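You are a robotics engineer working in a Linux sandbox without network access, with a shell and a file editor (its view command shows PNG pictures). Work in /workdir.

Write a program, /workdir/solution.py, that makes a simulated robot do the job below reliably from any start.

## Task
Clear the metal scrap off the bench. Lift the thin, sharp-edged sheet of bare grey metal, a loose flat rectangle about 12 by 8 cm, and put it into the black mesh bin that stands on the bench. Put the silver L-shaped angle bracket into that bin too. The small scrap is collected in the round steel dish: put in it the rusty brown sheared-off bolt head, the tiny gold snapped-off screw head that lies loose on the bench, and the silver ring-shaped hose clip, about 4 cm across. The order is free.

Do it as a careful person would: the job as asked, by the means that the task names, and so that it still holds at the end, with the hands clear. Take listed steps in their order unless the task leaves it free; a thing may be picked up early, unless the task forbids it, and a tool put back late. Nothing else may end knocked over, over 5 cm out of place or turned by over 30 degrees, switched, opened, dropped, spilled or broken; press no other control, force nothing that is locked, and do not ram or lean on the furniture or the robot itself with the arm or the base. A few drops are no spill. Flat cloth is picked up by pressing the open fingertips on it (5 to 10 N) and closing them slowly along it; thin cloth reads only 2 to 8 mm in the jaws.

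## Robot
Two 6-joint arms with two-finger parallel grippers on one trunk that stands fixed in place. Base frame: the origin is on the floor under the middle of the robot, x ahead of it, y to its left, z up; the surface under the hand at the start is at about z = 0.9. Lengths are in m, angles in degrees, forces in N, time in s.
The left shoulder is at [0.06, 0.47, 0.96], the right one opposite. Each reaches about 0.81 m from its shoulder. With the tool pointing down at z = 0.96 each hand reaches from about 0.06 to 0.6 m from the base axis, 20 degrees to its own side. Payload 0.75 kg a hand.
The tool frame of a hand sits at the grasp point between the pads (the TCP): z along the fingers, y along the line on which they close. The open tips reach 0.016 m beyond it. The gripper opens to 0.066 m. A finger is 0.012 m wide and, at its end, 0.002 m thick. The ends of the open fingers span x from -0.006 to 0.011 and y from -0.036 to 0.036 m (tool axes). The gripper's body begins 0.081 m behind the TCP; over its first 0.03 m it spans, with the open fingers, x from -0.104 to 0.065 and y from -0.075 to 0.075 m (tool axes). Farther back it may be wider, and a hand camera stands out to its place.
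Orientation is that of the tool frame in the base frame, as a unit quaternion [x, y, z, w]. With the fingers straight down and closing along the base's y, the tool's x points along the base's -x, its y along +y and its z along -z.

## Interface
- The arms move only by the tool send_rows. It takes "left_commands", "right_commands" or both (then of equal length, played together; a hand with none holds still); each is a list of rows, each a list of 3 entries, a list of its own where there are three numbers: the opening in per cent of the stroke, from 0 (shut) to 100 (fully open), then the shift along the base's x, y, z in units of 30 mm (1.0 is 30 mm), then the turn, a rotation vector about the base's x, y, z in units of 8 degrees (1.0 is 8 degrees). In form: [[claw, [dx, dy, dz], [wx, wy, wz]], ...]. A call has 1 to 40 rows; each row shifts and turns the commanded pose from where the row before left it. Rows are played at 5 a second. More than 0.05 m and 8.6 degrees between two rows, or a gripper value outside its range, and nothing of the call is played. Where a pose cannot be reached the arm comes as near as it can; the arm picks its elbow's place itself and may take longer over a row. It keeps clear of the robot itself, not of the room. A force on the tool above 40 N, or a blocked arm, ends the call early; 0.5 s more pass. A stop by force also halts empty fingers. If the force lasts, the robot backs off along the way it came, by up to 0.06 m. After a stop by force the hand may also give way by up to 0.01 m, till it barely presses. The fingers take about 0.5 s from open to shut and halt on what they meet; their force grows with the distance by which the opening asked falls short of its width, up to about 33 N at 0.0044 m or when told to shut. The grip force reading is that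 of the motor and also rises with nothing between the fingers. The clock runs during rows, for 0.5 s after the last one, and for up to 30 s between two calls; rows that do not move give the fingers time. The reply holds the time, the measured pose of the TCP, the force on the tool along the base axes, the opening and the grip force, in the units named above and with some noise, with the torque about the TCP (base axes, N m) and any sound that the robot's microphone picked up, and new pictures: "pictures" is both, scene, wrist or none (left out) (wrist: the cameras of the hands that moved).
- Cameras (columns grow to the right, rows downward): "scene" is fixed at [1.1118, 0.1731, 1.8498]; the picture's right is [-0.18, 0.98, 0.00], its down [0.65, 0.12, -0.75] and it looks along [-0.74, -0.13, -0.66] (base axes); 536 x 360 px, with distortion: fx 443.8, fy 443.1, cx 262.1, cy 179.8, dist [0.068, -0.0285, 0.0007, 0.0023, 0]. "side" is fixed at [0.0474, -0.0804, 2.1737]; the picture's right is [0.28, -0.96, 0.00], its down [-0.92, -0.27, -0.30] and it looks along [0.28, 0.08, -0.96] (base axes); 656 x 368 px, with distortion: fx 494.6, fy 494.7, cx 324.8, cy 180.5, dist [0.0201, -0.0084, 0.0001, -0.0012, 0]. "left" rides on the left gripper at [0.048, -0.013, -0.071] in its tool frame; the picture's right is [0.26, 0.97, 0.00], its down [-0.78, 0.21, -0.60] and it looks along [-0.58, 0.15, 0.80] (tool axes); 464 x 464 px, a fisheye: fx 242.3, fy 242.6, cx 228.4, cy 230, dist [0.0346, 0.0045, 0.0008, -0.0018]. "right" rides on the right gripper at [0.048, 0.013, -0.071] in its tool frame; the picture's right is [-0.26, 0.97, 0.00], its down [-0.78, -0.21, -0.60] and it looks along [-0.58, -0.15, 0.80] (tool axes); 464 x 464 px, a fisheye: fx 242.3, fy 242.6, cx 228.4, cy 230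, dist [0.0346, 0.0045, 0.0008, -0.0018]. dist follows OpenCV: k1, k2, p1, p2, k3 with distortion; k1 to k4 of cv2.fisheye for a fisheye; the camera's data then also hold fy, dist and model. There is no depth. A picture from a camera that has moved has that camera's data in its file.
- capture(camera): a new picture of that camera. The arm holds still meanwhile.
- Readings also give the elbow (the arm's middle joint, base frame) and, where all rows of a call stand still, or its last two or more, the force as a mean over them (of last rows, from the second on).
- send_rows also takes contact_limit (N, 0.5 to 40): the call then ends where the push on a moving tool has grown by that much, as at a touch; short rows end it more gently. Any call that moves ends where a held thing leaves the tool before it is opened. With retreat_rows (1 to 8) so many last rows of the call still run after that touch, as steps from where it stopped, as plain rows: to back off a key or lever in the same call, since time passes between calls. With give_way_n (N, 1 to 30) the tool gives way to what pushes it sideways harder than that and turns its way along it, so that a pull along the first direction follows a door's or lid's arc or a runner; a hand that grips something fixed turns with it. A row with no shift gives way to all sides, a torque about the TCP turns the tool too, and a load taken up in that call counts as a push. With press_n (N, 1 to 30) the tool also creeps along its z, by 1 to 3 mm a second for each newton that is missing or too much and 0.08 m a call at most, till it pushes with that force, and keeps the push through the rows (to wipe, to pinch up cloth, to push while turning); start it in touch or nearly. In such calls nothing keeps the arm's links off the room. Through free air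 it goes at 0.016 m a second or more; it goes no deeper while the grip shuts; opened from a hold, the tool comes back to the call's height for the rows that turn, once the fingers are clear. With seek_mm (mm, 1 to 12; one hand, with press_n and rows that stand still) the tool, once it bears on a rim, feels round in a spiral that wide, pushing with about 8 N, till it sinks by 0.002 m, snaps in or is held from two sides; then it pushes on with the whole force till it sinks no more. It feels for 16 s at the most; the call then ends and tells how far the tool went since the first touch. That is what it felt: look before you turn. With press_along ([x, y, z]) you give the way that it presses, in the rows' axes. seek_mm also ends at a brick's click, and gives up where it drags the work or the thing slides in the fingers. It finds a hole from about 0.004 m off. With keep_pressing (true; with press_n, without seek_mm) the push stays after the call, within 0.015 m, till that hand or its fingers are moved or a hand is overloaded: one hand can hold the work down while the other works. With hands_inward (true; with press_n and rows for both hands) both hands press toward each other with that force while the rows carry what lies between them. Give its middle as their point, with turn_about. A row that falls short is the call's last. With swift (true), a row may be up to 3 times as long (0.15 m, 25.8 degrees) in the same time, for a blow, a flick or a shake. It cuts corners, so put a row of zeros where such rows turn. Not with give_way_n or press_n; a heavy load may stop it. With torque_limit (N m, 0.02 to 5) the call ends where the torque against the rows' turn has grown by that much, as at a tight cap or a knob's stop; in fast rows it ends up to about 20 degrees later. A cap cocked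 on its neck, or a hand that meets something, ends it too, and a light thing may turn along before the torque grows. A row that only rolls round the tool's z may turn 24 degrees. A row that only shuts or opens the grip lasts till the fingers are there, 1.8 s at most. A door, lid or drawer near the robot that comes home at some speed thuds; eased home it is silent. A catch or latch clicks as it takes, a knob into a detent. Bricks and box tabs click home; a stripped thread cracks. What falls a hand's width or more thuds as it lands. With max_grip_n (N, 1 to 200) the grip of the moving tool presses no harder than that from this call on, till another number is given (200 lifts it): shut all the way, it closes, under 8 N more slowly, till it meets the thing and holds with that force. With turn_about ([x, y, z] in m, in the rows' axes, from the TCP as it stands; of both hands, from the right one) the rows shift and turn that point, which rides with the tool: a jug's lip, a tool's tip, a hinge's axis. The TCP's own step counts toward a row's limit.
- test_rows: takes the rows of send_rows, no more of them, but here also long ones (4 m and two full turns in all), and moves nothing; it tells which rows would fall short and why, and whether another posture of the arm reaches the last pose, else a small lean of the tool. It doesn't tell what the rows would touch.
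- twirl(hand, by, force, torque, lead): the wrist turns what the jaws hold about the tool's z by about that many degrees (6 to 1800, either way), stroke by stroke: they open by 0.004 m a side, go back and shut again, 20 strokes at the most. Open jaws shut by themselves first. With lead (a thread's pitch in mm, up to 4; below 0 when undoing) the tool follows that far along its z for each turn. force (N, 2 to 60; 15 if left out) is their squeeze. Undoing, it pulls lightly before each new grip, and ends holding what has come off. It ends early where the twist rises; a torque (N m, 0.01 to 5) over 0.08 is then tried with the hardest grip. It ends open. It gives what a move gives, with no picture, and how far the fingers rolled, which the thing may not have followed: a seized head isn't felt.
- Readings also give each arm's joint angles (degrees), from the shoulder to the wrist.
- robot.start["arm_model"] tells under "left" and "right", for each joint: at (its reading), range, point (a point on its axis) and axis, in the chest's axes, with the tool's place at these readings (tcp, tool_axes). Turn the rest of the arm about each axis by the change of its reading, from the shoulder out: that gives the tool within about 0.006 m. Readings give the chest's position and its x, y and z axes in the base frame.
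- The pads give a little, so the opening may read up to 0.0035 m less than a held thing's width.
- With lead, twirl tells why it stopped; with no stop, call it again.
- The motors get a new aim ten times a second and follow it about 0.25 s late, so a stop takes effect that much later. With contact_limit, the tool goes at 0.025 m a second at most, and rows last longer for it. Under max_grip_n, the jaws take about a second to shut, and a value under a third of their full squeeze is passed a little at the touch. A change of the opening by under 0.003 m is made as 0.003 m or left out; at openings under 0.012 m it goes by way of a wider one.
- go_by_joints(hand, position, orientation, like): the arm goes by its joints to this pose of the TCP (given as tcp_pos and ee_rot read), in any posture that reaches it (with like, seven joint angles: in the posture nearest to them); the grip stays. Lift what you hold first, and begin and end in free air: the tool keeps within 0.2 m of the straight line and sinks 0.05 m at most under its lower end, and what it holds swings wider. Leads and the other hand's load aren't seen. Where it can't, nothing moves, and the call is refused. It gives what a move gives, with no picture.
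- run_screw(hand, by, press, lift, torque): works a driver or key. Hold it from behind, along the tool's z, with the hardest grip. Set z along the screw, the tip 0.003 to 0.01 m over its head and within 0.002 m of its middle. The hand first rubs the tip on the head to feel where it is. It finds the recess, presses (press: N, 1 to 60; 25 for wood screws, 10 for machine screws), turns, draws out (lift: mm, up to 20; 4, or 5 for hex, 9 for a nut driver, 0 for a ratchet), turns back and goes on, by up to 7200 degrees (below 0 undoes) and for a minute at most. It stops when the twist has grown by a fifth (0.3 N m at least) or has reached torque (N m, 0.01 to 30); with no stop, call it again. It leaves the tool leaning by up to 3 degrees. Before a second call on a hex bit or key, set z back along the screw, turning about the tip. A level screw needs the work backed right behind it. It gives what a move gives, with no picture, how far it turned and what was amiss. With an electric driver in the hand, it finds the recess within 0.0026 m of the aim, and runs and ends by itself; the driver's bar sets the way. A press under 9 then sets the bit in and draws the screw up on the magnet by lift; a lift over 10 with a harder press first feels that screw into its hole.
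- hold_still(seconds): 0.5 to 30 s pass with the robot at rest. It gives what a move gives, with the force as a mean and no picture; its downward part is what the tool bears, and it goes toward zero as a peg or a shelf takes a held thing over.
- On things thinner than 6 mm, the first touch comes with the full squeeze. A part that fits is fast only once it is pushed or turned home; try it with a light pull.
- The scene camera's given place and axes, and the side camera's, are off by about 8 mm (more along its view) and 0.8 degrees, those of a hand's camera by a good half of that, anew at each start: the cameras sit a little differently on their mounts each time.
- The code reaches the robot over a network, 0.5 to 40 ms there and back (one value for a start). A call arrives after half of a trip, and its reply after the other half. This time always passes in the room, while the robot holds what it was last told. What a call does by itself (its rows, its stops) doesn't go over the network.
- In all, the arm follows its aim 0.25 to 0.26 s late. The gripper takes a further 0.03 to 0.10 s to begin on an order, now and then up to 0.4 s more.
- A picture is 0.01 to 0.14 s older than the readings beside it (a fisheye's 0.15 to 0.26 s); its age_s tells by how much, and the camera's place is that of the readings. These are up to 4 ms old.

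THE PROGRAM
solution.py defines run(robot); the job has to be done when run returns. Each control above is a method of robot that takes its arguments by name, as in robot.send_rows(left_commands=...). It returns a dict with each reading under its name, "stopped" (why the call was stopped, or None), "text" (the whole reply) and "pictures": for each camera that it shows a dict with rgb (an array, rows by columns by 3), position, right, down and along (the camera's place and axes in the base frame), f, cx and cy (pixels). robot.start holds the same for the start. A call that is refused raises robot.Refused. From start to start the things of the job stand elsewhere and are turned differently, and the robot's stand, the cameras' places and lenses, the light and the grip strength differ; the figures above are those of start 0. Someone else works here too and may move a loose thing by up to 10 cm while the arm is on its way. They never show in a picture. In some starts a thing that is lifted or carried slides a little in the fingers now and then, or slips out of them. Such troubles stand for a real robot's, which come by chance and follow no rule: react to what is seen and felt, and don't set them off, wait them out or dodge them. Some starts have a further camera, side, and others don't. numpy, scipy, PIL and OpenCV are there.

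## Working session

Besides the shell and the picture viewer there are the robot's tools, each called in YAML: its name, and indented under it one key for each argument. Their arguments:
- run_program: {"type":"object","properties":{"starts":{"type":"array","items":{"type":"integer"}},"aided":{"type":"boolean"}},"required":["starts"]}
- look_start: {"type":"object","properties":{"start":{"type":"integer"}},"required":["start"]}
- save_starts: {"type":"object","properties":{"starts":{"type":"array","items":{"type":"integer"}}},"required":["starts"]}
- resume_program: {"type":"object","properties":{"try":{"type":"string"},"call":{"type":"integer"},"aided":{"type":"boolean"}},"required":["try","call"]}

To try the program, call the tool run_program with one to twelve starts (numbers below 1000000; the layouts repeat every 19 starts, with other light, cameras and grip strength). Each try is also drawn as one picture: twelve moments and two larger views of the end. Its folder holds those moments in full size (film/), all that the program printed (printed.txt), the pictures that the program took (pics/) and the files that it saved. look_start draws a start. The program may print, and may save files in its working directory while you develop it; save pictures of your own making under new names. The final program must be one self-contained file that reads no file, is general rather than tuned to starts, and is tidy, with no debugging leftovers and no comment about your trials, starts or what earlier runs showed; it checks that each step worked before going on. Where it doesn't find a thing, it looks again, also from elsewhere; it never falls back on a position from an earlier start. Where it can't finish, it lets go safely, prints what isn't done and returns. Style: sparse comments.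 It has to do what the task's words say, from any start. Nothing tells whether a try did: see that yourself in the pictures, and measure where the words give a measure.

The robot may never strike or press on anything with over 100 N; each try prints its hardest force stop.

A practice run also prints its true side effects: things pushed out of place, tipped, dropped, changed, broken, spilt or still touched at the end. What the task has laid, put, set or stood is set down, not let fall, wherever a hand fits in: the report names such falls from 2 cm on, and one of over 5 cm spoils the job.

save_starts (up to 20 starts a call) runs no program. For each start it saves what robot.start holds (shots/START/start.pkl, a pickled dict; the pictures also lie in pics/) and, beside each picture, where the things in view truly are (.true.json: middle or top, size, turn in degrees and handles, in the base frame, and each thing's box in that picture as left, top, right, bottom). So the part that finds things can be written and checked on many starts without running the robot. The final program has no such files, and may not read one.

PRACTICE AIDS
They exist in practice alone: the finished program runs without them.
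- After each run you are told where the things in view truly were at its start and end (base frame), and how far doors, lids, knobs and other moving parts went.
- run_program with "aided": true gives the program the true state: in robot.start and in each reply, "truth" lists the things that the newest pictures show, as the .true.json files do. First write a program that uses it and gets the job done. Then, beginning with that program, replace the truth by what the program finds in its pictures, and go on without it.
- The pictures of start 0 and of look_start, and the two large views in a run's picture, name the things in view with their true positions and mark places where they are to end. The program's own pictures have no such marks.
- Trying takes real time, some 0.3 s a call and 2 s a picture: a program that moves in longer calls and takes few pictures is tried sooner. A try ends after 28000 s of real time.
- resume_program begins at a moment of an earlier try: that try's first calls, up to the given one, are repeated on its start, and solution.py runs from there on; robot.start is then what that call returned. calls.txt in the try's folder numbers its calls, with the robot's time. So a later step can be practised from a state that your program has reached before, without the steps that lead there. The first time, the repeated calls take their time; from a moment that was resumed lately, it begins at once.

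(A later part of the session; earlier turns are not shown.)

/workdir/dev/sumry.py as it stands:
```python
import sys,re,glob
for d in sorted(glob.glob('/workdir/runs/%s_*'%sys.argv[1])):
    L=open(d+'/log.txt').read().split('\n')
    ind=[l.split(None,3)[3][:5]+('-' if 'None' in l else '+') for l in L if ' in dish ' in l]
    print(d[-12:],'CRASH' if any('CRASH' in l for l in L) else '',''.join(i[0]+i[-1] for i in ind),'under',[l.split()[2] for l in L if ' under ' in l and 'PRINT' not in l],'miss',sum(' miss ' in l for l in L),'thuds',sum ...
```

run_program:
  starts: [436,317,329,437,438,441,447,449,450,451,453,455]

```text
start 436: the program ran to its end; ended at 1886 s after 1058 calls; force stops 0; side effects: none; picture: runs/027_start436/film.png
truly, at the start (base frame, m): box cover plate middle [0.38, -0.12, 0.901], turned -90.0 degrees; waste paper basket middle [0.53, 0.1, 1.045], turned -90.0 degrees; angle bracket middle [0.459, -0.278, 0.925], turned 56.0 degrees; sheared bolt head middle [0.255, 0.357, 0.905], turned -8.0 degrees; steel parts dish middle [0.5, 0.37, 0.921], turned -90.0 degrees; snapped screw head middle [0.257, 0.148, 0.904], turned 48.0 degrees; hose clip middle [0.38, 0.365, 0.906], turned -136.0 degrees; ten millimetre washer middle [0.57, -0.615, 0.901], turned -65.0 degrees; ten millimetre nut middle [0.6, -0.565, 0.904], turned -90.0 degrees
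truly, at the end (base frame, m): box cover plate middle [0.539, 0.1, 0.933], turned -87.0 degrees; waste paper basket middle [0.531, 0.103, 1.045], turned -90.0 degrees; angle bracket middle [0.54, 0.028, 0.929], turned 14.0 degrees; sheared bolt head middle [0.522, 0.284, 0.919], turned 53.0 degrees; steel parts dish middle [0.556, 0.292, 0.921], turned -93.0 degrees; snapped screw head middle [0.262, 0.14, 0.904], turned 53.0 degrees; hose clip middle [0.569, 0.293, 0.92], turned -31.0 degrees; ten millimetre washer middle [0.57, -0.615, 0.901], turned -65.0 degrees; ten millimetre nut middle [0.6, -0.565, 0.904], turned -90.0 degrees
truly, parts that move: clear bit cover turns from 0 (shut) to 200 (open) degrees: 200 at the start, 200 to 200 on the way, 200 at the end; purple case lid turns from 0 (shut) to 191 (open) degrees: 190.6 at the start, 190.6 to 190.6 on the way, 190.6 at the end; gauge spindle turns from 0 (shut) to 122 (open) degrees: 0 at the start, 0 to 0 on the way, 0 at the end; red peak hand turns from 0 (shut) to 124 (open) degrees: 0 at the start, 0 to 0 on the way, 0 at the end
Setback: the dish was not found standing still.
Setback: the dish was not found standing still.
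Setback: the dish was not found standing still.
Setback: the dish was not found standing still.
Setback: the dish was not found standing still.
Setback: the dish was not found standing still.
Setback: the dish was not found standing still.
Setback: the dish was not found standing still.
Not done: screw

start 317: the program ran to its end; ended at 878 s after 677 calls; force stops 1, the hardest at 40 N; side effects: none; picture: runs/027_start317/film.png
truly, at the start (base frame, m): box cover plate middle [0.43, -0.37, 0.901], turned -90.0 degrees; waste paper basket middle [0.58, -0.15, 1.045], turned -90.0 degrees; angle bracket middle [0.509, -0.335, 0.925], turned 19.0 degrees; sheared bolt head middle [0.316, 0.213, 0.905], turned 163.0 degrees; steel parts dish middle [0.531, 0.233, 0.921], turned 26.0 degrees; snapped screw head middle [0.415, -0.118, 0.904], turned 166.0 degrees; hose clip middle [0.438, 0.09, 0.906], turned 171.0 degrees
truly, at the end (base frame, m): box cover plate middle [0.55, -0.144, 0.925], turned -143.0 degrees; waste paper basket middle [0.579, -0.15, 1.045], turned -90.0 degrees; angle bracket middle [0.517, -0.129, 0.906], turned 125.0 degrees; sheared bolt head middle [0.505, 0.25, 0.919], turned 148.0 degrees; steel parts dish middle [0.531, 0.233, 0.921], turned 27.0 degrees; snapped screw head middle [0.5, 0.207, 0.918], turned -81.0 degrees; hose clip middle [0.534, 0.232, 0.92], turned -107.0 degrees
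truly, parts that move: purple case lid turns from 0 (shut) to 191 (open) degrees: 190.6 at the start, 190.6 to 190.6 on the way, 190.6 at the end; clear bit cover turns from 0 (shut) to 200 (open) degrees: 200 at the start, 200 to 200 on the way, 200 at the end
Setback: the left arm did not get there (stopped in row 6 (left hand): the held thing left the tool; the commanded pose is now the measured one).
Setback: the left arm did not get there (stopped in row 5 (left hand): the held thing left the tool; the commanded pose is now the measured one).
Setback: the jaws missed the screw.
Setback: the left arm did not get there (stopped in row 2 (left hand): the force on the tool passed its limit at 40 N (the readings are from after the stop); the commanded pose is now the measured one).
Setback: the right arm did not get there (stopped in row 5 (right hand): the held thing left the tool; the commanded pose is now the measured one).
Setback: the right arm did not get there (out of reach).
Setback: the right arm did not get there (stopped in row 16 (right hand): the held thing left the tool; the commanded pose is now the measured one).
All the scrap is cleared.

start 329: the program ran to its end; ended at 467 s after 365 calls; force stops 0; side effects: none; picture: runs/027_start329/film.png
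truly, at the start (base frame, m): box cover plate middle [0.38, -0.32, 0.901], turned -90.0 degrees; waste paper basket middle [0.53, -0.1, 1.045], turned -90.0 degrees; angle bracket middle [0.451, -0.339, 0.925], turned -162.0 degrees; sheared bolt head middle [0.382, 0.31, 0.905], turned 115.0 degrees; steel parts dish middle [0.499, 0.243, 0.921], turned -166.0 degrees; snapped screw head middle [0.261, -0.039, 0.904], turned 114.0 degrees; hose clip middle [0.37, 0.224, 0.906], turned -1.0 degrees
truly, at the end (base frame, m): box cover plate middle [0.556, -0.126, 0.905], turned 137.0 degrees; waste paper basket middle [0.531, -0.102, 1.045], turned -90.0 degrees; angle bracket middle [0.481, -0.07, 0.929], turned -113.0 degrees; sheared bolt head middle [0.576, 0.259, 0.919], turned 85.0 degrees; steel parts dish middle [0.598, 0.238, 0.921], turned -167.0 degrees; snapped screw head middle [0.578, 0.216, 0.918], turned -111.0 degrees; hose clip middle [0.632, 0.249, 0.92], turned 119.0 degrees
truly, parts that move: gauge spindle turns from 0 (shut) to 122 (open) degrees: 0 at the start, 0 to 0 on the way, 0 at the end; red peak hand turns from 0 (shut) to 124 (open) degrees: 0 at the start, 0 to 0 on the way, 0 at the end; purple case lid turns from 0 (shut) to 191 (open) degrees: 190.6 at the start, 190.6 to 190.6 on the way, 190.6 at the end; ratchet collar turns from -24 (shut) to 24 (open) degrees: -0 at the start, -0 to -0 on the way, -0 at the end; clear bit cover turns from 0 (shut) to 200 (open) degrees: 200 at the start, 200 to 200 on the way, 200 at the end
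All the scrap is cleared.

start 437: the program ran to its end; ended at 466 s after 350 calls; force stops 0; side effects: none; picture: runs/027_start437/film.png
truly, at the start (base frame, m): box cover plate middle [0.38, -0.42, 0.901], turned -90.0 degrees; waste paper basket middle [0.517, -0.136, 1.045], turned 179.0 degrees; angle bracket middle [0.465, -0.41, 0.925], turned -13.0 degrees; sheared bolt head middle [0.343, 0.09, 0.905], turned -147.0 degrees; steel parts dish middle [0.484, 0.115, 0.921], turned 11.0 degrees; snapped screw head middle [0.26, -0.064, 0.904], turned 51.0 degrees; hose clip middle [0.283, 0.036, 0.906], turned 137.0 degrees
truly, at the end (base frame, m): box cover plate middle [0.498, -0.116, 0.905], turned -63.0 degrees; waste paper basket middle [0.514, -0.134, 1.045], turned 179.0 degrees; angle bracket middle [0.58, -0.106, 0.929], turned 135.0 degrees; sheared bolt head middle [0.456, 0.13, 0.919], turned -166.0 degrees; steel parts dish middle [0.485, 0.114, 0.921], turned 12.0 degrees; snapped screw head middle [0.46, 0.082, 0.918], turned 120.0 degrees; hose clip middle [0.503, 0.117, 0.92], turned -133.0 degrees
truly, parts that move: clear bit cover turns from 0 (shut) to 200 (open) degrees: 200 at the start, 200 to 200 on the way, 200 at the end; purple case lid turns from 0 (shut) to 191 (open) degrees: 190.6 at the start, 190.6 to 190.6 on the way, 190.6 at the end
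Setback: the clip is no longer under the hand.
All the scrap is cleared.

start 438: the program ran to its end; ended at 455 s after 359 calls; force stops 0; side effects: none; picture: runs/027_start438/film.png
truly, at the start (base frame, m): box cover plate middle [0.38, -0.32, 0.901], turned -90.0 degrees; waste paper basket middle [0.553, -0.115, 1.045], turned 180.0 degrees; angle bracket middle [0.466, -0.317, 0.925], turned -75.0 degrees; sheared bolt head middle [0.296, 0.21, 0.905], turned 175.0 degrees; steel parts dish middle [0.458, 0.262, 0.921], turned -76.0 degrees; snapped screw head middle [0.317, 0.11, 0.904], turned 31.0 degrees; hose clip middle [0.27, 0.011, 0.906], turned 1.0 degrees
truly, at the end (base frame, m): box cover plate middle [0.578, -0.106, 0.944], turned -146.0 degrees; waste paper basket middle [0.556, -0.113, 1.045], turned 180.0 degrees; angle bracket middle [0.493, -0.081, 0.921], turned -113.0 degrees; sheared bolt head middle [0.433, 0.279, 0.919], turned 177.0 degrees; steel parts dish middle [0.458, 0.261, 0.921], turned -75.0 degrees; snapped screw head middle [0.433, 0.236, 0.918], turned 93.0 degrees; hose clip middle [0.482, 0.262, 0.92], turned 113.0 degrees
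truly, parts that move: purple case lid turns from 0 (shut) to 191 (open) degrees: 190.6 at the start, 190.6 to 190.6 on the way, 190.6 at the end; clear bit cover turns from 0 (shut) to 200 (open) degrees: 200 at the start, 200 to 200 on the way, 200 at the end
Setback: the jaws missed the clip.
All the scrap is cleared.

start 441: the program ran to its end; ended at 415 s after 336 calls; force stops 0; side effects: none; picture: runs/027_start441/film.png
truly, at the start (base frame, m): box cover plate middle [0.43, -0.37, 0.901], turned -90.0 degrees; waste paper basket middle [0.556, -0.174, 1.045], turned 3.0 degrees; angle bracket middle [0.513, -0.444, 0.925], turned 41.0 degrees; sheared bolt head middle [0.449, 0.072, 0.905], turned -77.0 degrees; steel parts dish middle [0.549, 0.228, 0.921], turned 11.0 degrees; snapped screw head middle [0.333, 0.007, 0.904], turned -24.0 degrees; hose clip middle [0.367, 0.071, 0.906], turned 179.0 degrees
truly, at the end (base frame, m): box cover plate middle [0.555, -0.151, 0.905], turned -136.0 degrees; waste paper basket middle [0.557, -0.173, 1.045], turned 3.0 degrees; angle bracket middle [0.587, -0.241, 0.921], turned -96.0 degrees; sheared bolt head middle [0.521, 0.248, 0.919], turned -89.0 degrees; steel parts dish middle [0.549, 0.228, 0.921], turned 11.0 degrees; snapped screw head middle [0.524, 0.205, 0.918], turned 73.0 degrees; hose clip middle [0.565, 0.227, 0.92], turned -85.0 degrees
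truly, parts that move: purple case lid turns from 0 (shut) to 191 (open) degrees: 190.6 at the start, 190.6 to 190.6 on the way, 190.6 at the end; clear bit cover turns from 0 (shut) to 200 (open) degrees: 200 at the start, 200 to 200 on the way, 200 at the end; gauge spindle turns from 0 (shut) to 122 (open) degrees: 0 at the start, 0 to 0 on the way, 0 at the end; red peak hand turns from 0 (shut) to 124 (open) degrees: 0 at the start, 0 to 0 on the way, 0 at the end
Setback: the clip is no longer under the hand.
All the scrap is cleared.

start 447: the program ran to its end; ended at 411 s after 325 calls; force stops 0; side effects: none; picture: runs/027_start447/film.png
truly, at the start (base frame, m): box cover plate middle [0.38, -0.12, 0.901], turned -90.0 degrees; waste paper basket middle [0.511, 0.094, 1.045], turned 93.0 degrees; angle bracket middle [0.496, -0.237, 0.925], turned -6.0 degrees; sheared bolt head middle [0.32, 0.368, 0.905], turned -12.0 degrees; steel parts dish middle [0.492, 0.338, 0.921], turned -163.0 degrees; snapped screw head middle [0.354, 0.178, 0.904], turned 77.0 degrees; hose clip middle [0.279, 0.28, 0.906], turned 117.0 degrees; ten millimetre washer middle [0.57, -0.615, 0.901], turned -65.0 degrees; ten millimetre nut middle [0.6, -0.565, 0.904], turned -90.0 degrees
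truly, at the end (base frame, m): box cover plate middle [0.494, 0.058, 0.905], turned -36.0 degrees; waste paper basket middle [0.512, 0.091, 1.045], turned 93.0 degrees; angle bracket middle [0.474, 0.153, 0.929], turned 166.0 degrees; sheared bolt head middle [0.456, 0.333, 0.919], turned 49.0 degrees; steel parts dish middle [0.492, 0.338, 0.921], turned -165.0 degrees; hose clip middle [0.508, 0.355, 0.92], turned 148.0 degrees; ten millimetre washer middle [0.57, -0.615, 0.901], turned -65.0 degrees; ten millimetre nut middle [0.6, -0.565, 0.904], turned -90.0 degrees
truly, parts that move: clear bit cover turns from 0 (shut) to 200 (open) degrees: 200 at the start, 200 to 200 on the way, 200 at the end; purple case lid turns from 0 (shut) to 191 (open) degrees: 190.6 at the start, 190.6 to 190.6 on the way, 190.6 at the end; gauge spindle turns from 0 (shut) to 122 (open) degrees: 0 at the start, 0 to 0 on the way, 0 at the end; red peak hand turns from 0 (shut) to 124 (open) degrees: 0 at the start, 0 to 0 on the way, 0 at the end
All the scrap is cleared.

start 449: the program ran to its end; ended at 481 s after 372 calls; force stops 0; side effects: none; picture: runs/027_start449/film.png
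truly, at the start (base frame, m): box cover plate middle [0.38, -0.42, 0.901], turned -90.0 degrees; waste paper basket middle [0.53, -0.2, 1.045], turned -90.0 degrees; angle bracket middle [0.405, -0.581, 0.925], turned -41.0 degrees; sheared bolt head middle [0.291, 0.13, 0.905], turned -148.0 degrees; steel parts dish middle [0.455, 0.194, 0.921], turned -39.0 degrees; snapped screw head middle [0.253, 0.014, 0.904], turned -107.0 degrees; hose clip middle [0.443, 0.02, 0.906], turned -58.0 degrees
truly, at the end (base frame, m): box cover plate middle [0.552, -0.223, 0.908], turned 175.0 degrees; waste paper basket middle [0.534, -0.202, 1.045], turned -90.0 degrees; angle bracket middle [0.561, -0.188, 0.929], turned -116.0 degrees; sheared bolt head middle [0.428, 0.214, 0.919], turned -155.0 degrees; steel parts dish middle [0.455, 0.195, 0.921], turned -40.0 degrees; snapped screw head middle [0.43, 0.172, 0.918], turned -91.0 degrees; hose clip middle [0.472, 0.201, 0.92], turned -127.0 degrees
truly, parts that move: clear bit cover turns from 0 (shut) to 200 (open) degrees: 200 at the start, 200 to 200 on the way, 200 at the end; purple case lid turns from 0 (shut) to 191 (open) degrees: 190.6 at the start, 190.6 to 190.6 on the way, 190.6 at the end
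Setback: the sheet is no longer under the hand.
All the scrap is cleared.

start 450: the program ran to its end; ended at 586 s after 430 calls; force stops 0; side effects: none; picture: runs/027_start450/film.png
truly, at the start (base frame, m): box cover plate middle [0.43, -0.37, 0.901], turned -90.0 degrees; waste paper basket middle [0.58, -0.15, 1.045], turned -90.0 degrees; angle bracket middle [0.509, -0.335, 0.925], turned 19.0 degrees; sheared bolt head middle [0.316, 0.213, 0.905], turned 163.0 degrees; steel parts dish middle [0.531, 0.233, 0.921], turned 26.0 degrees; snapped screw head middle [0.415, -0.118, 0.904], turned 166.0 degrees; hose clip middle [0.438, 0.09, 0.906], turned 171.0 degrees
truly, at the end (base frame, m): box cover plate middle [0.561, -0.124, 0.907], turned -104.0 degrees; waste paper basket middle [0.58, -0.149, 1.045], turned -90.0 degrees; angle bracket middle [0.519, -0.115, 0.929], turned -60.0 degrees; steel parts dish middle [0.53, 0.232, 0.921], turned 29.0 degrees; hose clip middle [0.539, 0.231, 0.92], turned -72.0 degrees
truly, parts that move: purple case lid turns from 0 (shut) to 191 (open) degrees: 190.6 at the start, 190.6 to 190.6 on the way, 190.6 at the end; clear bit cover turns from 0 (shut) to 200 (open) degrees: 200 at the start, 200 to 200 on the way, 200 at the end
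Setback: the screw is no longer under the hand.
All the scrap is cleared.

start 451: the program ran to its end; ended at 398 s after 316 calls; force stops 0; side effects: none; picture: runs/027_start451/film.png
truly, at the start (base frame, m): box cover plate middle [0.38, -0.32, 0.901], turned -90.0 degrees; waste paper basket middle [0.545, -0.125, 1.045], turned -179.0 degrees; angle bracket middle [0.446, -0.418, 0.925], turned 153.0 degrees; sheared bolt head middle [0.425, 0.326, 0.905], turned -122.0 degrees; steel parts dish middle [0.498, 0.153, 0.921], turned 77.0 degrees; snapped screw head middle [0.362, 0.005, 0.904], turned -59.0 degrees; hose clip middle [0.325, 0.103, 0.906], turned 11.0 degrees
truly, at the end (base frame, m): box cover plate middle [0.558, -0.157, 0.923], turned 119.0 degrees; waste paper basket middle [0.544, -0.129, 1.045], turned -179.0 degrees; angle bracket middle [0.623, -0.126, 0.921], turned 81.0 degrees; sheared bolt head middle [0.472, 0.176, 0.919], turned -150.0 degrees; steel parts dish middle [0.497, 0.154, 0.921], turned 75.0 degrees; snapped screw head middle [0.467, 0.133, 0.918], turned -2.0 degrees; hose clip middle [0.521, 0.156, 0.92], turned 69.0 degrees
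truly, parts that move: purple case lid turns from 0 (shut) to 191 (open) degrees: 190.6 at the start, 190.6 to 190.6 on the way, 190.6 at the end; clear bit cover turns from 0 (shut) to 200 (open) degrees: 200 at the start, 200 to 200 on the way, 200 at the end; gauge spindle turns from 0 (shut) to 122 (open) degrees: 0 at the start, 0 to 0 on the way, 0 at the end
All the scrap is cleared.

start 453: the program ran to its end; ended at 455 s after 365 calls; force stops 0; side effects: none; picture: runs/027_start453/film.png
truly, at the start (base frame, m): box cover plate middle [0.43, -0.42, 0.901], turned -90.0 degrees; waste paper basket middle [0.606, -0.248, 1.045], turned 0.0 degrees; angle bracket middle [0.438, -0.559, 0.925], turned 104.0 degrees; sheared bolt head middle [0.408, 0.26, 0.905], turned -40.0 degrees; steel parts dish middle [0.536, 0.184, 0.921], turned -82.0 degrees; snapped screw head middle [0.372, -0.049, 0.904], turned 111.0 degrees; hose clip middle [0.443, 0.015, 0.906], turned -10.0 degrees
truly, at the end (base frame, m): box cover plate middle [0.606, -0.279, 0.907], turned 108.0 degrees; waste paper basket middle [0.606, -0.253, 1.045], turned 0.0 degrees; angle bracket middle [0.59, -0.233, 0.929], turned -38.0 degrees; sheared bolt head middle [0.513, 0.206, 0.919], turned -53.0 degrees; steel parts dish middle [0.536, 0.184, 0.921], turned -82.0 degrees; snapped screw head middle [0.51, 0.167, 0.918], turned 100.0 degrees; hose clip middle [0.56, 0.185, 0.92], turned 64.0 degrees
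truly, parts that move: purple case lid turns from 0 (shut) to 191 (open) degrees: 190.6 at the start, 190.6 to 190.6 on the way, 190.6 at the end; clear bit cover turns from 0 (shut) to 200 (open) degrees: 200 at the start, 200 to 200 on the way, 200 at the end
Setback: the left arm did not get there (stopped in row 8 (left hand): the held thing left the tool; the commanded pose is now the measured one).
All the scrap is cleared.

start 455: the program ran to its end; ended at 467 s after 359 calls; force stops 0; side effects: none; picture: runs/027_start455/film.png
truly, at the start (base frame, m): box cover plate middle [0.38, -0.12, 0.901], turned -90.0 degrees; waste paper basket middle [0.53, 0.1, 1.045], turned -90.0 degrees; angle bracket middle [0.459, -0.278, 0.925], turned 56.0 degrees; sheared bolt head middle [0.255, 0.357, 0.905], turned -8.0 degrees; steel parts dish middle [0.5, 0.37, 0.921], turned -90.0 degrees; snapped screw head middle [0.257, 0.148, 0.904], turned 48.0 degrees; hose clip middle [0.38, 0.365, 0.906], turned -136.0 degrees; ten millimetre washer middle [0.57, -0.615, 0.901], turned -65.0 degrees; ten millimetre nut middle [0.6, -0.565, 0.904], turned -90.0 degrees
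truly, at the end (base frame, m): box cover plate middle [0.561, 0.113, 0.905], turned -42.0 degrees; waste paper basket middle [0.531, 0.101, 1.045], turned -90.0 degrees; angle bracket middle [0.515, 0.044, 0.921], turned 34.0 degrees; steel parts dish middle [0.5, 0.37, 0.921], turned -90.0 degrees; hose clip middle [0.514, 0.374, 0.92], turned -114.0 degrees; ten millimetre washer middle [0.57, -0.615, 0.901], turned -65.0 degrees; ten millimetre nut middle [0.6, -0.565, 0.904], turned -90.0 degrees
truly, parts that move: clear bit cover turns from 0 (shut) to 200 (open) degrees: 200 at the start, 200 to 200 on the way, 200 at the end; purple case lid turns from 0 (shut) to 191 (open) degrees: 190.6 at the start, 190.6 to 190.6 on the way, 190.6 at the end; gauge spindle turns from 0 (shut) to 122 (open) degrees: 0 at the start, 0 to 0 on the way, 0 at the end; red peak hand turns from 0 (shut) to 124 (open) degrees: 0 at the start, 0 to 0 on the way, 0 at the end
All the scrap is cleared.
```

```bash
cd /workdir && python dev/sumry.py 027; grep -v -E "^\S* *(feel|aim|miss|drag|steady|gentle|check)" runs/027_start436/log.txt | cut -c1-150 | sed -n 6,62p
```

```text
027_start317  c-c-c-c+b+s+ under ['1.0', '1.0', '1.0', '1.0'] miss 7 thuds 2
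027_start329  c+b+s+ under ['1.0', '1.0', '1.0'] miss 3 thuds 2
027_start436  c-c+b+ under ['1.0', '1.0'] miss 10 thuds 2
027_start437  c+b+s+ under ['1.0', '1.0'] miss 3 thuds 2
027_start438  c-c+b+s+ under ['1.0', '1.0'] miss 4 thuds 2
027_start441  c-c+b+s+ under ['1.0', '1.0'] miss 3 thuds 2
027_start447  c-c+b+s+ under ['1.0', '1.0'] miss 3 thuds 2
027_start449  c-c+b+s+ under ['0.0', '1.0', '1.0'] miss 3 thuds 2
027_start450  c-c-c-c+b+s+ under ['1.0', '1.0'] miss 4 thuds 2
027_start451  c+b+s+ under ['1.0', '1.0'] miss 3 thuds 2
027_start453  c+b+s+ under ['1.0', '1.0'] miss 4 thuds 2
027_start455  c-c+b+s-s-s+ under ['1.0', '1.0'] miss 3 thuds 2
7 search left [0.27 0.2  1.07] {'clip': [0.391, 0.359], 0.78, 'bolt': [0.259, 0.361], 0.86, 'screw': [0.262, 0.144], 1.0, 'bracket': [ 0.454, -0.279],
7 hover clip left 1.6 [0.392 0.359 0.917] 10.0 -8.0 0
33 grip clip 0.0395 [1.7 5.6 9.6]
38 dish [0.512 0.372 0.992] [0.556, 0.295], 0.87
41 dish [0.568 0.309 0.994] [0.558, 0.294], 0.86
61 in dish clip None
64 in dish clip [0.009, 0.011], 0.59
64 hover bolt left 2.4 [0.26  0.361 0.916] 0.0 -0.0 0
90 grip bolt 0.0117 [-0.3  0.8 13.1]
95 dish [0.526 0.295 0.994] [0.561, 0.291], 0.65
98 dish [0.53  0.293 0.994] [0.556, 0.292], 0.69
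101 dish [0.527 0.294 0.983] [0.561, 0.288], 0.61
104 dish [0.53  0.291 0.993] [0.556, 0.29 ], 0.62
107 dish [0.527 0.291 0.984] [0.557, 0.292], 0.66
130 in dish bolt [-0.032, -0.007], 0.63
130 hover screw left 4.0 [0.262 0.144 0.917] 10.0 -0.0 0
157 grip screw 0.0088 [ 0.2 -3.4 12.1]
162 dish [0.552 0.269 0.993] None
170 dish [0.557 0.275 0.982] None
177 dish [0.554 0.276 0.994] None
184 dish [0.554 0.275 0.993] None
191 dish [0.554 0.275 0.993] None
198 dish [0.554 0.275 0.995] None
202 
202 PRINT Setback: the dish was not found standing still.
223 search left [0.27 0.1  1.07] {'screw': [0.263, 0.143], 1.0}
223 hover screw left 3.2 [0.264 0.143 0.917] 10.0 -0.0 0
250 grip screw 0.0088 [ 0.8 -0.3  9.7]
255 dish [0.534 0.282 0.994] [0.556, 0.287], 0.61
258 dish [0.554 0.262 0.976] None
266 dish [0.557 0.274 0.98 ] None
273 dish [0.554 0.275 0.995] None
280 dish [0.554 0.275 0.995] None
287 dish [0.535 0.284 0.994] [0.556, 0.29 ], 0.7
287 
287 PRINT Setback: the dish was not found standing still.
307 search left [0.27 0.1  1.07] {'screw': [0.265, 0.143], 1.0}
307 hover screw left 3.2 [0.266 0.143 0.917] 10.0 -0.0 0
333 grip screw 0.0086 [ 0.3 -2.5  6.6]
338 dish [0.552 0.266 0.993] None
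347 dish [0.554 0.276 0.996] None
354 dish [0.554 0.274 0.996] None
361 dish [0.554 0.274 0.994] None
368 dish [0.554 0.274 0.995] None
375 dish [0.554 0.274 0.995] None
379 
379 PRINT Setback: the dish was not found standing still.
400 search left [0.27 0.1  1.07] {'screw': [0.267, 0.14 ], 1.0}
400 hover screw left 2.8 [0.266 0.14  0.916] 0.0 180.0 0
427 grip screw 0.0088 [ 3.4 -6.7  9.5]
433 dish [0.555 0.274 0.994] None
440 dish [0.555 0.276 0.995] None
447 dish [0.554 0.273 0.995] None
454 dish [0.554 0.275 0.994] None
461 dish [0.555 0.275 0.995] None
468 dish [0.555 0.274 0.997] None
472 
```

```bash
cd /workdir && grep -v -E "^\S* *(feel|drag|steady|gentle|check|wood)" runs/027_start317/log.txt | grep -E "^[0-9]+ [a-zA-Z]" | cut -c1-170 | sed -n 1,120p
```

```text
3 search left [0.4  0.1  1.07] {'clip': [0.429, 0.082], 0.81, 'bolt': [0.309, 0.206], 0.83, 'screw': [ 0.414, -0.127], 1.0, 'sheet': [ 0.439, -0.363], 1.0}
7 search right [ 0.33 -0.3   1.07] {'clip': [0.429, 0.082], 0.81, 'bolt': [0.309, 0.206], 0.83, 'screw': [ 0.414, -0.127], 1.0, 'bracket': [ 0.498, -0.328], 0.74, 'sheet'
7 hover clip left 1.4 [0.429 0.081 0.916] 0.0 -105.0 0
18 aim clip [0.4312 0.0814 0.958 ] [0.4344, 0.0841], 0.75, 80
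21 aim clip [0.4336 0.0832 0.9387] [0.4352, 0.0849], 0.74, 80
33 aim clip [0.4348 0.0848 0.9177] [0.4365, 0.0867], 0.68, 85
33 miss [ 1.2  1.2 -0. ]
35 grip clip 0.0407 [10.9 -9.6 12.9]
36 TEXT time_s: 55.4
36 PRINT Setback: the left arm did not get there stopped in row 6 left hand: the held thing left the tool; the commanded pose is now the measured one.
42 search left [0.4  0.1  1.07] {'clip': [0.429, 0.074], 0.76}
42 hover clip left 4.3 [0.429 0.075 0.916] 0.0 82.0 0
52 aim clip [0.4305 0.0754 0.9465] [0.4328, 0.0775], 0.77, 100
55 aim clip [0.4323 0.0787 0.9378] [0.433 , 0.0774], 0.76, 100
67 aim clip [0.4332 0.0792 0.92  ] [0.4344, 0.075 ], 0.69, 100
67 miss [ 3.  -1.7 -0.2]
69 grip clip 0.0401 [ 10.5 -10.9   0.5]
70 TEXT time_s: 94.8
70 PRINT Setback: the left arm did not get there stopped in row 5 left hand: the held thing left the tool; the commanded pose is now the measured one.
76 search left [0.39 0.1  1.07] {'clip': [0.427, 0.072], 0.82}
76 hover clip left 6.3 [0.427 0.071 0.917] 20.0 -75.0 0
86 aim clip [0.4311 0.071  0.9608] [0.4331, 0.0715], 0.82, 100
89 aim clip [0.4336 0.0709 0.9497] [0.4336, 0.072 ], 0.8, 95
100 aim clip [0.4346 0.0724 0.9217] [0.4339, 0.0762], 0.71, 105
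100 miss [ 3.4  0.3 -1.2]
102 grip clip 0.0401 [-1.   0.2  7. ]
107 dish [0.545 0.248 1.   ] [0.528, 0.23 ], 0.97
110 dish [0.548 0.23  0.981] [0.528, 0.231], 0.96
131 in dish clip None
134 in dish clip None
137 in dish clip None
140 in dish clip [ 0.009, -0.002], 0.75
140 hover bolt left 0.9 [0.31  0.206 0.916] 0.0 -8.0 0
150 aim bolt [0.3108 0.2102 0.965 ] [0.3122, 0.212 ], 0.77, 0
153 aim bolt [0.3132 0.2123 0.9452] [0.3127, 0.2129], 0.75, 0
165 aim bolt [0.3138 0.2129 0.917 ] [0.3129, 0.2137], 0.79, 0
165 miss [ 0.   0.7 -0. ]
167 grip bolt 0.0118 [-2.2 -1.4  7. ]
172 dish [0.503 0.249 1.001] [0.526, 0.232], 0.88
190 in dish bolt [-0.023,  0.016], 0.8
190 hover screw left 14.9 [ 0.41  -0.123  0.917] 40.0 135.0 0
200 aim screw [ 0.4071 -0.1107  0.935 ] [ 0.4126, -0.1127], 0.78, 0
203 aim screw [ 0.4063 -0.1102  0.9345] [ 0.4134, -0.1125], 0.67, 0
222 aim screw [ 0.4091 -0.1084  0.9139] [ 0.4143, -0.1117], 0.72, 0
222 miss [ 0.  -0.6  0. ]
223 PRINT Setback: the jaws missed the screw.
227 hover screw left 15.7 [ 0.409 -0.109  0.917] 40.0 150.0 0
237 aim screw [ 0.4086 -0.1197  0.9405] [ 0.417 , -0.1197], 0.75, 0
238 TEXT time_s: 279.7
238 PRINT Setback: the left arm did not get there stopped in row 2 left hand: the force on the tool passed its limit at 40 N the readings are from after the stop; the com
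241 hover screw right 9.9 [ 0.411 -0.118  0.917] 40.0 165.0 0
252 aim screw [ 0.4067 -0.1246  0.9429] [ 0.4154, -0.1271], 0.82, 0
255 aim screw [ 0.4093 -0.1257  0.9423] [ 0.4159, -0.1272], 0.81, 0
272 aim screw [ 0.4101 -0.126   0.9111] [ 0.4173, -0.1275], 0.72, 0
272 miss [1.  0.6 0.8]
274 grip screw 0.0087 [-0.3  1.1  6.1]
276 hand over screw [0.347 0.06  0.911] 1.8
278 TEXT time_s: 336.4
278 PRINT Setback: the right arm did not get there stopped in row 5 right hand: the held thing left the tool; the commanded pose is now the measured one.
285 search left [0.39 0.1  1.07] {}
288 search left [ 0.31 -0.    1.07] {}
292 search right [ 0.39 -0.4   1.07] {}
296 search left [0.46 0.4  1.07] {'screw': [0.457, 0.333], 0.48}
299 search left [0.46 0.1  1.07] {'screw': [0.457, 0.333], 0.48}
303 search right [ 0.31 -0.2   1.07] {'screw': [0.457, 0.333], 0.48}
307 search left [0.39 0.5  1.07] {'screw': [0.467, 0.328], 0.54}
307 hover screw left 3.6 [0.468 0.327 0.916] 0.0 -53.0 0
317 aim screw [0.4589 0.3332 0.9639] [0.4568, 0.3379], 0.72, 0
320 aim screw [0.4563 0.3369 0.9424] [0.4575, 0.339 ], 0.83, 0
334 aim screw [0.4583 0.3386 0.9168] [0.4582, 0.3403], 0.65, 0
334 miss [0.4 0.9 0. ]
336 grip screw 0.0087 [-0.5 -1.   9.5]
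340 dish [0.505 0.213 1.007] [0.525, 0.23 ], 0.87
355 in dish screw [-0.028, -0.023], 0.48
355 hover bracket right 4.5 [ 0.477 -0.34   0.933] 30.0 -75.0 0
372 aim bracket [ 0.4891 -0.3424  0.9921] [ 0.509 , -0.3331], 0.52, 20
378 grip bracket 0.0023 [-5.   0.   2.9]
382 TEXT time_s: 493.5
382 PRINT Setback: the right arm did not get there out of reach.
409 search right [ 0.46 -0.4   1.07] {'bracket': [ 0.507, -0.335], 0.89}
409 hover bracket right 3.5 [ 0.485 -0.344  0.933] 20.0 -75.0 0
419 aim bracket [ 0.482  -0.3449  0.9827] [ 0.5077, -0.3379], 0.8, 15
425 grip bracket 0.0015 [-7.8  0.7  1.6]
431 bin [ 0.517 -0.186  1.272] [ 0.517 -0.186  1.232] 50.0 [ 0.576 -0.15 ]
434 release [-0.001 -0.001  0.   ] [0.04  0.386 0.297]
435 SOUND heard thud
438 pinch at right -0.18
443 sheet right [ 0.4266 -0.3664] 0.2965 1.0 0.2947
462 under 1.0 1.0
470 eased [-1.3  1.7] [ 0.2  2.3 14.4]
478 sheet right [ 0.3482 -0.1819] 0.2934 1.0 0.2953
498 under 1.0 1.0
503 eased [-1.3  0.3] [-4.5 -5.   9.5]
511 sheet right [ 0.3102 -0.1816] 0.2927 0.66 0.2954
544 grip sheet 0.0025 [0.2 3.6 0.3]
551 TEXT time_s: 717.4
551 PRINT Setback: the right arm did not get there stopped in row 16 right hand: the held thing left the tool; the commanded pose is now the measured one.
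555 search right [ 0.32 -0.3   1.07] {'sheet': [ 0.371, -0.3  ], 1.0}
555 pinch at right -0.18
560 sheet right [ 0.3731 -0.2987] 0.2947 1.0 0.2954
580 under 1.0 1.0
586 eased [-1.4  2.1] [-0.7 -1.4 13. ]
594 sheet right [ 0.3466 -0.1811] 0.2931 0.87 0.2956
614 under 1.0 1.0
619 eased [-0.8  0.1] [-6.4 -8.4  9.7]
627 sheet right [ 0.3073 -0.181 ] 0.2928 0.75 0.2956
659 grip sheet 0.003 [ 1.1 -1.5  0. ]
669 bin [ 0.541 -0.171  1.301] [ 0.568 -0.155  1.247] 60.0 [ 0.576 -0.15 ]
672 release [-0.003 -0.001  0.004] [0.044 0.37  0.284]
673 SOUND heard thud
677 PRINT All the scrap is cleared.
```

```bash
cd /workdir && python dev/rv.py 4 0.8 0 027_start436:38,41,95,98,162,166,170,255 && sed -n '/^222 miss/,/^241 hover/p' runs/027_start317/log.txt | cut -c1-200; sed -n '/^378 grip/,/^409 search/p' runs/027_start317/log.txt | cut -c1-260 | head -30
```

```text
222 miss [ 0.  -0.6  0. ]
223 gentle 0.0 [-0.5  2.6 -1.6]
223 
223 PRINT Setback: the jaws missed the screw.
227 hover screw left 15.7 [ 0.409 -0.109  0.917] 40.0 150.0 0
230 steady screw [ 0.4145, -0.1225], 1.0, 0, None
232 steady screw [ 0.4146, -0.123 ], 1.0, 0, None
233 check bin [ 0.59 , -0.139], 0.81 {'bin': [ 0.59070956, -0.13927078], 'dish': [0.542, 0.242]} [ 0.576 -0.149]
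237 aim screw [ 0.4086 -0.1197  0.9405] [ 0.417 , -0.1197], 0.75, 0
238 TEXT time_s: 279.7
left_tcp_pos: [0.4122, -0.1165, 0.9316]
left_ee_rot: [0.895, -0.305, 0.314, 0.084]
left_ft_force: [9.0, -19.0, 3.3]
left_wrist_torque: [0.35, 0.25, 0.15]
left_grip_width: 0.0331
left_grasp_force: 0.1
left_joint angles: [64.2, 53.0, 0.0, 37.8, -21.8, 57.3, -146.8]
left_elbow: [0.18, 0.222, 1.0931]
right_tcp_pos: [0.3018, -0.4698, 1.1566]
right_ee_rot: [0.003, 1.0, 0.002, -0.004]
right_ft_force: [-0.6, -0.6, 0.0]
right_wrist_torque: [0.01, -0.01, -0.01]
right_grip_width: 0.0659
right_grasp_force: 0.0
right_joint angles: [0.0, -19.0, 0.0, 90.9, 0.2, 108.7, 0.3]
right_elbow: [0.018, -0.4699, 1.2631]
left joints allow a turn about the tool's z of: [20.0, -320.0]
chest position: [0.0, 0.0001, 0.96]
chest axes: [[1.0, 0.0, 0.0], [0.0, 1.0, 0.0], [0.0, 0.0, 1.0]]
stops so far: 1, the hardest at 40 N
stopped in row 2 left hand: the force on the tool passed its limit at 40 N the readings are from after the stop; the commanded pose is now the measured one [ 0.41340935 -0.11563339  0.96001245] [ 0.41
238 
238 PRINT Setback: the left arm did not get there stopped in row 2 left hand: the force on the tool passed its limit at 40 N the readings are from after the stop; the commanded pose is now the measure
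241 hover screw right 9.9 [ 0.411 -0.118  0.917] 40.0 165.0 0
378 grip bracket 0.0023 [-5.   0.   2.9]
381 check bin [ 0.591, -0.139], 0.8 {'bin': [ 0.59070956, -0.13927078], 'dish': [0.542, 0.242]} [ 0.576 -0.15 ]
382 TEXT time_s: 493.5
left_tcp_pos: [0.3058, 0.4689, 1.1711]
left_ee_rot: [-0.009, 1.0, 0.005, -0.027]
left_ft_force: [2.4, -0.2, 0.9]
left_wrist_torque: [0.0, -0.03, 0.02]
left_grip_width: 0.0659
left_grasp_force: 0.0
left_joint angles: [0.7, -15.7, 0.0, 85.1, -0.6, 113.8, 1.4]
left_elbow: [0.0361, 0.47, 1.265]
right_tcp_pos: [0.5313, -0.203, 1.2951]
right_ee_rot: [-0.156, 0.894, 0.131, 0.4]
right_ft_force: [-3.8, -2.5, -2.6]
right_wrist_torque: [0.13, -0.35, -0.06]
right_grip_width: 0.0021
right_grasp_force: 10.3
right_joint angles: [30.1, 27.8, 0.0, 13.1, -1.6, 89.3, 9.7]
right_elbow: [0.2272, -0.3729, 1.1979]
right hand out of reach, approached as far as the arm can: row 34 row 34: the arm is stretched; short by 0.007 m and 3.0 degrees
right joints allow a turn about the tool's z of: [160.0, -180.0]
chest position: [0.0, 0.0001, 0.96]
chest axes: [[1.0, 0.0, 0.0], [0.0, 1.0, 0.0], [0.0, 0.0, 1.0]]
stops so far: 1, the hardest at 40 N [ 0.51980834 -0.18448653  1.28106733] [ 0.5313 -0.203   1.2951]
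382 
382 PRINT Setback: the right arm did not get there out of reach.
384 feel 23.5 [   4.5 -954.7    5.4] [2.1 0.8 0. ]
385 feel 19.9 [   3.9 -951.1    4.7] [1.  0.5 0. ]
386 feel 16.9 [   3.9 -948.1    4.5] [0.  0.7 0. ]
387 feel 13.3 [   3.3 -944.5    5. ] [0.3 0.3 0. ]
```

View /workdir/pics/a.png

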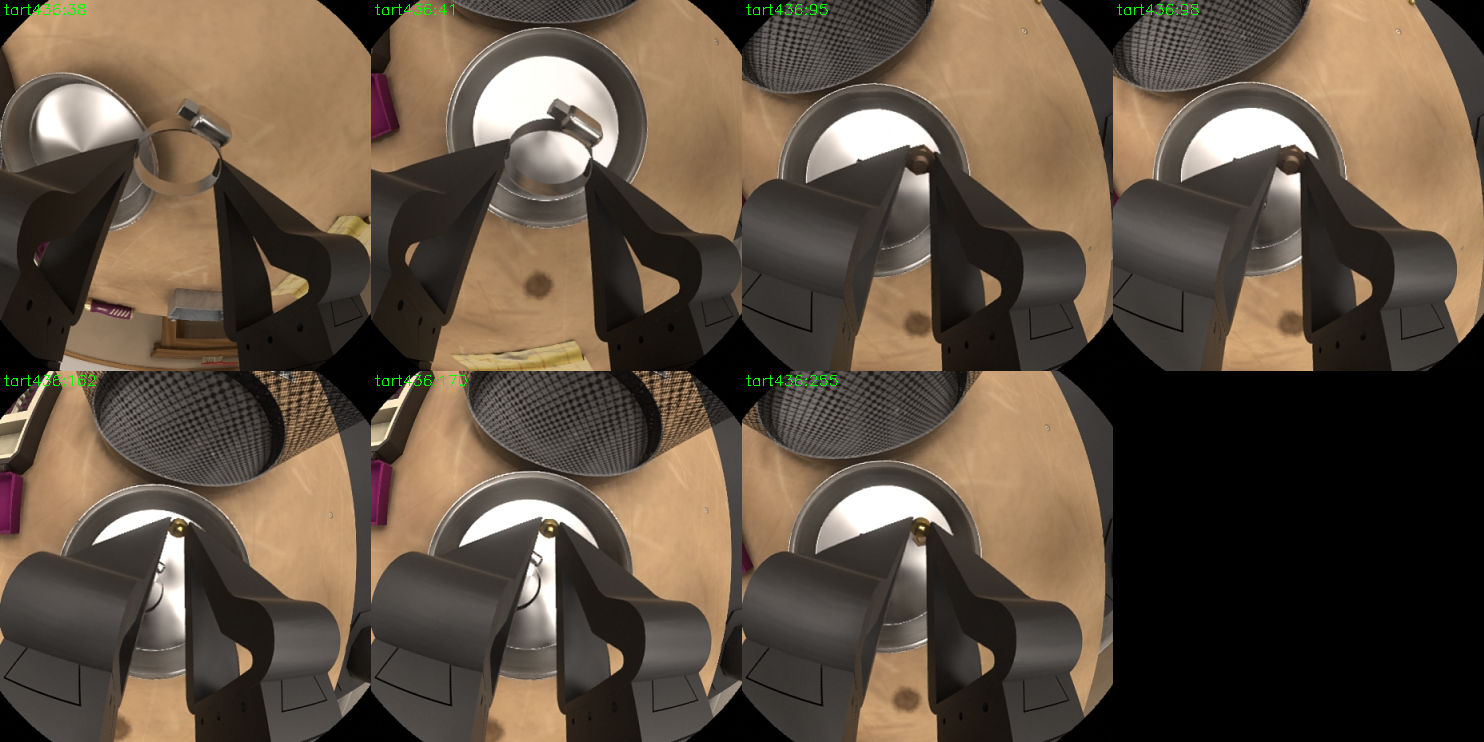

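```bash
cd /workdir && sed -n '/^203 aim/,/^222 miss/p' runs/027_start317/log.txt | cut -c1-120; grep -h -A22 "TEXT" runs/02[347]*/log.txt | grep -E "the commanded pose is now the measured one \[|stops so far.*\[" | sed -E 's/.*(stopped in row [0-9]+).*one /\1 /' | cut -c1-150 | head -20
```

```text
203 aim screw [ 0.4063 -0.1102  0.9345] [ 0.4134, -0.1125], 0.67, 0
203 feel 17.7 [ -27.3 -934.5    1.7] [2.3 1.4 0. ]
204 feel 14.8 [ -27.2 -931.6    1.5] [2.7 1.2 0. ]
205 feel 11.9 [ -27.1 -928.7    0.1] [1.6 0.7 0. ]
206 feel 9.5 [ -26.5 -926.3   -1.6] [0.6 0.2 0. ]
207 feel 8.7 [ -24.3 -925.5   -0.1] [0.6 0.1 0. ]
208 feel 6.8 [ -23.2 -923.6    1.4] [0.2 0.1 0. ]
209 feel 5.1 [ -21.9 -921.9    1. ] [0.1 0.  0. ]
210 feel 3.0 [ -21.  -919.8    0.4] [-0.1  0.1  0. ]
211 feel 0.5 [ -20.5 -917.3    1. ] [ 0.3 -0.3  0. ]
212 feel -1.0 [ -19.  -915.8   -1.7] [-0.1 -0.5  0. ]
213 feel -0.2 [ -15.2 -916.6    1.2] [-0.6  0.6  0. ]
214 feel -2.7 [ -14.7 -914.1    3.4] [-0.5  0.   0. ]
215 feel -2.8 [ -11.8 -914.     4.5] [-0.7  0.3  0. ]
216 feel -2.8 [  -8.8 -914.     5.4] [-0.6  0.3  0. ]
217 feel -3.0 [  -6.  -913.8    5.9] [-0.6  0.1  0. ]
218 feel -3.1 [  -3.1 -913.7    6.9] [-0.7  0.1  0. ]
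219 feel -3.2 [  -0.2 -913.6    9.7] [-0.7  0.1  0. ]
222 aim screw [ 0.4091 -0.1084  0.9139] [ 0.4143, -0.1117], 0.72, 0
222 miss [ 0.  -0.6  0. ]
stopped in row 3 [ 0.41203688 -0.10943091  0.94325622] [ 0.4104 -0.1077  0.9197]
stopped in row 31 [0.44399429 0.28461781 1.2379478 ] [0.4024 0.2173 1.2791]
stopped in row 8 [0.45545544 0.09009952 0.99697246] [0.3306 0.0759 0.9907]
stopped in row 2 [0.46213526 0.21839215 0.92785   ] [0.4596 0.2154 0.9307]
stopped in row 8 [0.27997476 0.21278422 0.99697246] [0.2789 0.2145 0.9847]
stopped in row 6 [0.43600705 0.0830138  0.996     ] [0.4341 0.084  0.9732]
stopped in row 5 [0.43519699 0.07861508 0.996     ] [0.4341 0.0786 0.9681]
stopped in row 2 [ 0.41340935 -0.11563339  0.96001245] [ 0.4122 -0.1165  0.9316]
stopped in row 5 [0.34710148 0.0617     0.9431    ] [0.3473 0.0599 0.9386]
stops so far: 1, the hardest at 40 N [ 0.51980834 -0.18448653  1.28106733] [ 0.5313 -0.203   1.2951]
stopped in row 16 [ 0.50014951 -0.19668921  1.34055997] [ 0.3399 -0.2779  1.0608]
stopped in row 8 [ 0.37484121 -0.05366737  0.93297306] [ 0.3723 -0.0533  0.9225]
```

```bash
cd /workdir; ls; ls src dev; wc -l src/*; cat mk.sh; cat mkfinal.py
```

```text
dev
mk.sh
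mkfinal.py
pics
runs
shots
solution.py
src
start0
tab.py
dev:
arm.py
base.py
data.py
dbg1.py
e1.py
e2.py
e3.py
e4.py
e5.py
e6.py
e7.py
f.sh
inject.py
inject2.py
lib.py
log.py
mc.py
mc2.py
mc3.py
mc4.py
mont.py
moved.py
plan_all.py
plan_low.py
rv.py
sub.py
sumry.py
t1.py
t10.py
t11.py
t12.py
t13.py
t14.py
t15.py
t16.py
t17.py
t18.py
t19.py
t2.py
t20.py
t21.py
t22.py
t23.py
t24.py
t25.py
t26.py
t27.py
t28.py
t3.py
t4.py
t40.py
t5.py
t6.py
t7.py
t8.py
t9.py
touch.py
v1.py
v2.py
v3.py
v4.py

src:
a_geom.py
b_see.py
b_things.py
c_arm.py
d_scout.py
e_job.py
   80 src/a_geom.py
  187 src/b_see.py
  319 src/b_things.py
  292 src/c_arm.py
  227 src/d_scout.py
  584 src/e_job.py
 1689 total
#!/bin/sh
cd /workdir && cat src/a_geom.py src/b_see.py src/b_things.py src/c_arm.py src/d_scout.py src/e_job.py dev/log.py > solution.py && python -c "import ast;ast.parse(open('solution.py').read())" && wc -l solution.py
import re,ast,sys
s=''.join(open('/workdir/src/'+f).read() for f in('a_geom.py','b_see.py','b_things.py','c_arm.py','d_scout.py','e_job.py'))
s=''.join(l for l in s.splitlines(True) if not (l.strip().startswith('LOG(') or '#dbg' in l or '.info =' in l))
s=re.sub(r'    (\w+) = (Sighting\(.*\))\n    return (\[?)\1(\]?)\n',r'    return \3\2\4\n',s)
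s=re.sub(r'\n{4,}','\n\n\n',s)
s=re.sub(r'([^\n])\n\n# ------',r'\1\n\n\n# ------',s)
ast.parse(s)
assert 'LOG' not in s
open(sys.argv[1] if len(sys.argv)>1 else '/workdir/solution.py','w').write(s)
for i,l in enumerate(s.split('\n'),1):
    if len(l)>120: print('long',i,len(l),l.strip()[:60])
print(s.count('\n'),'lines')
```

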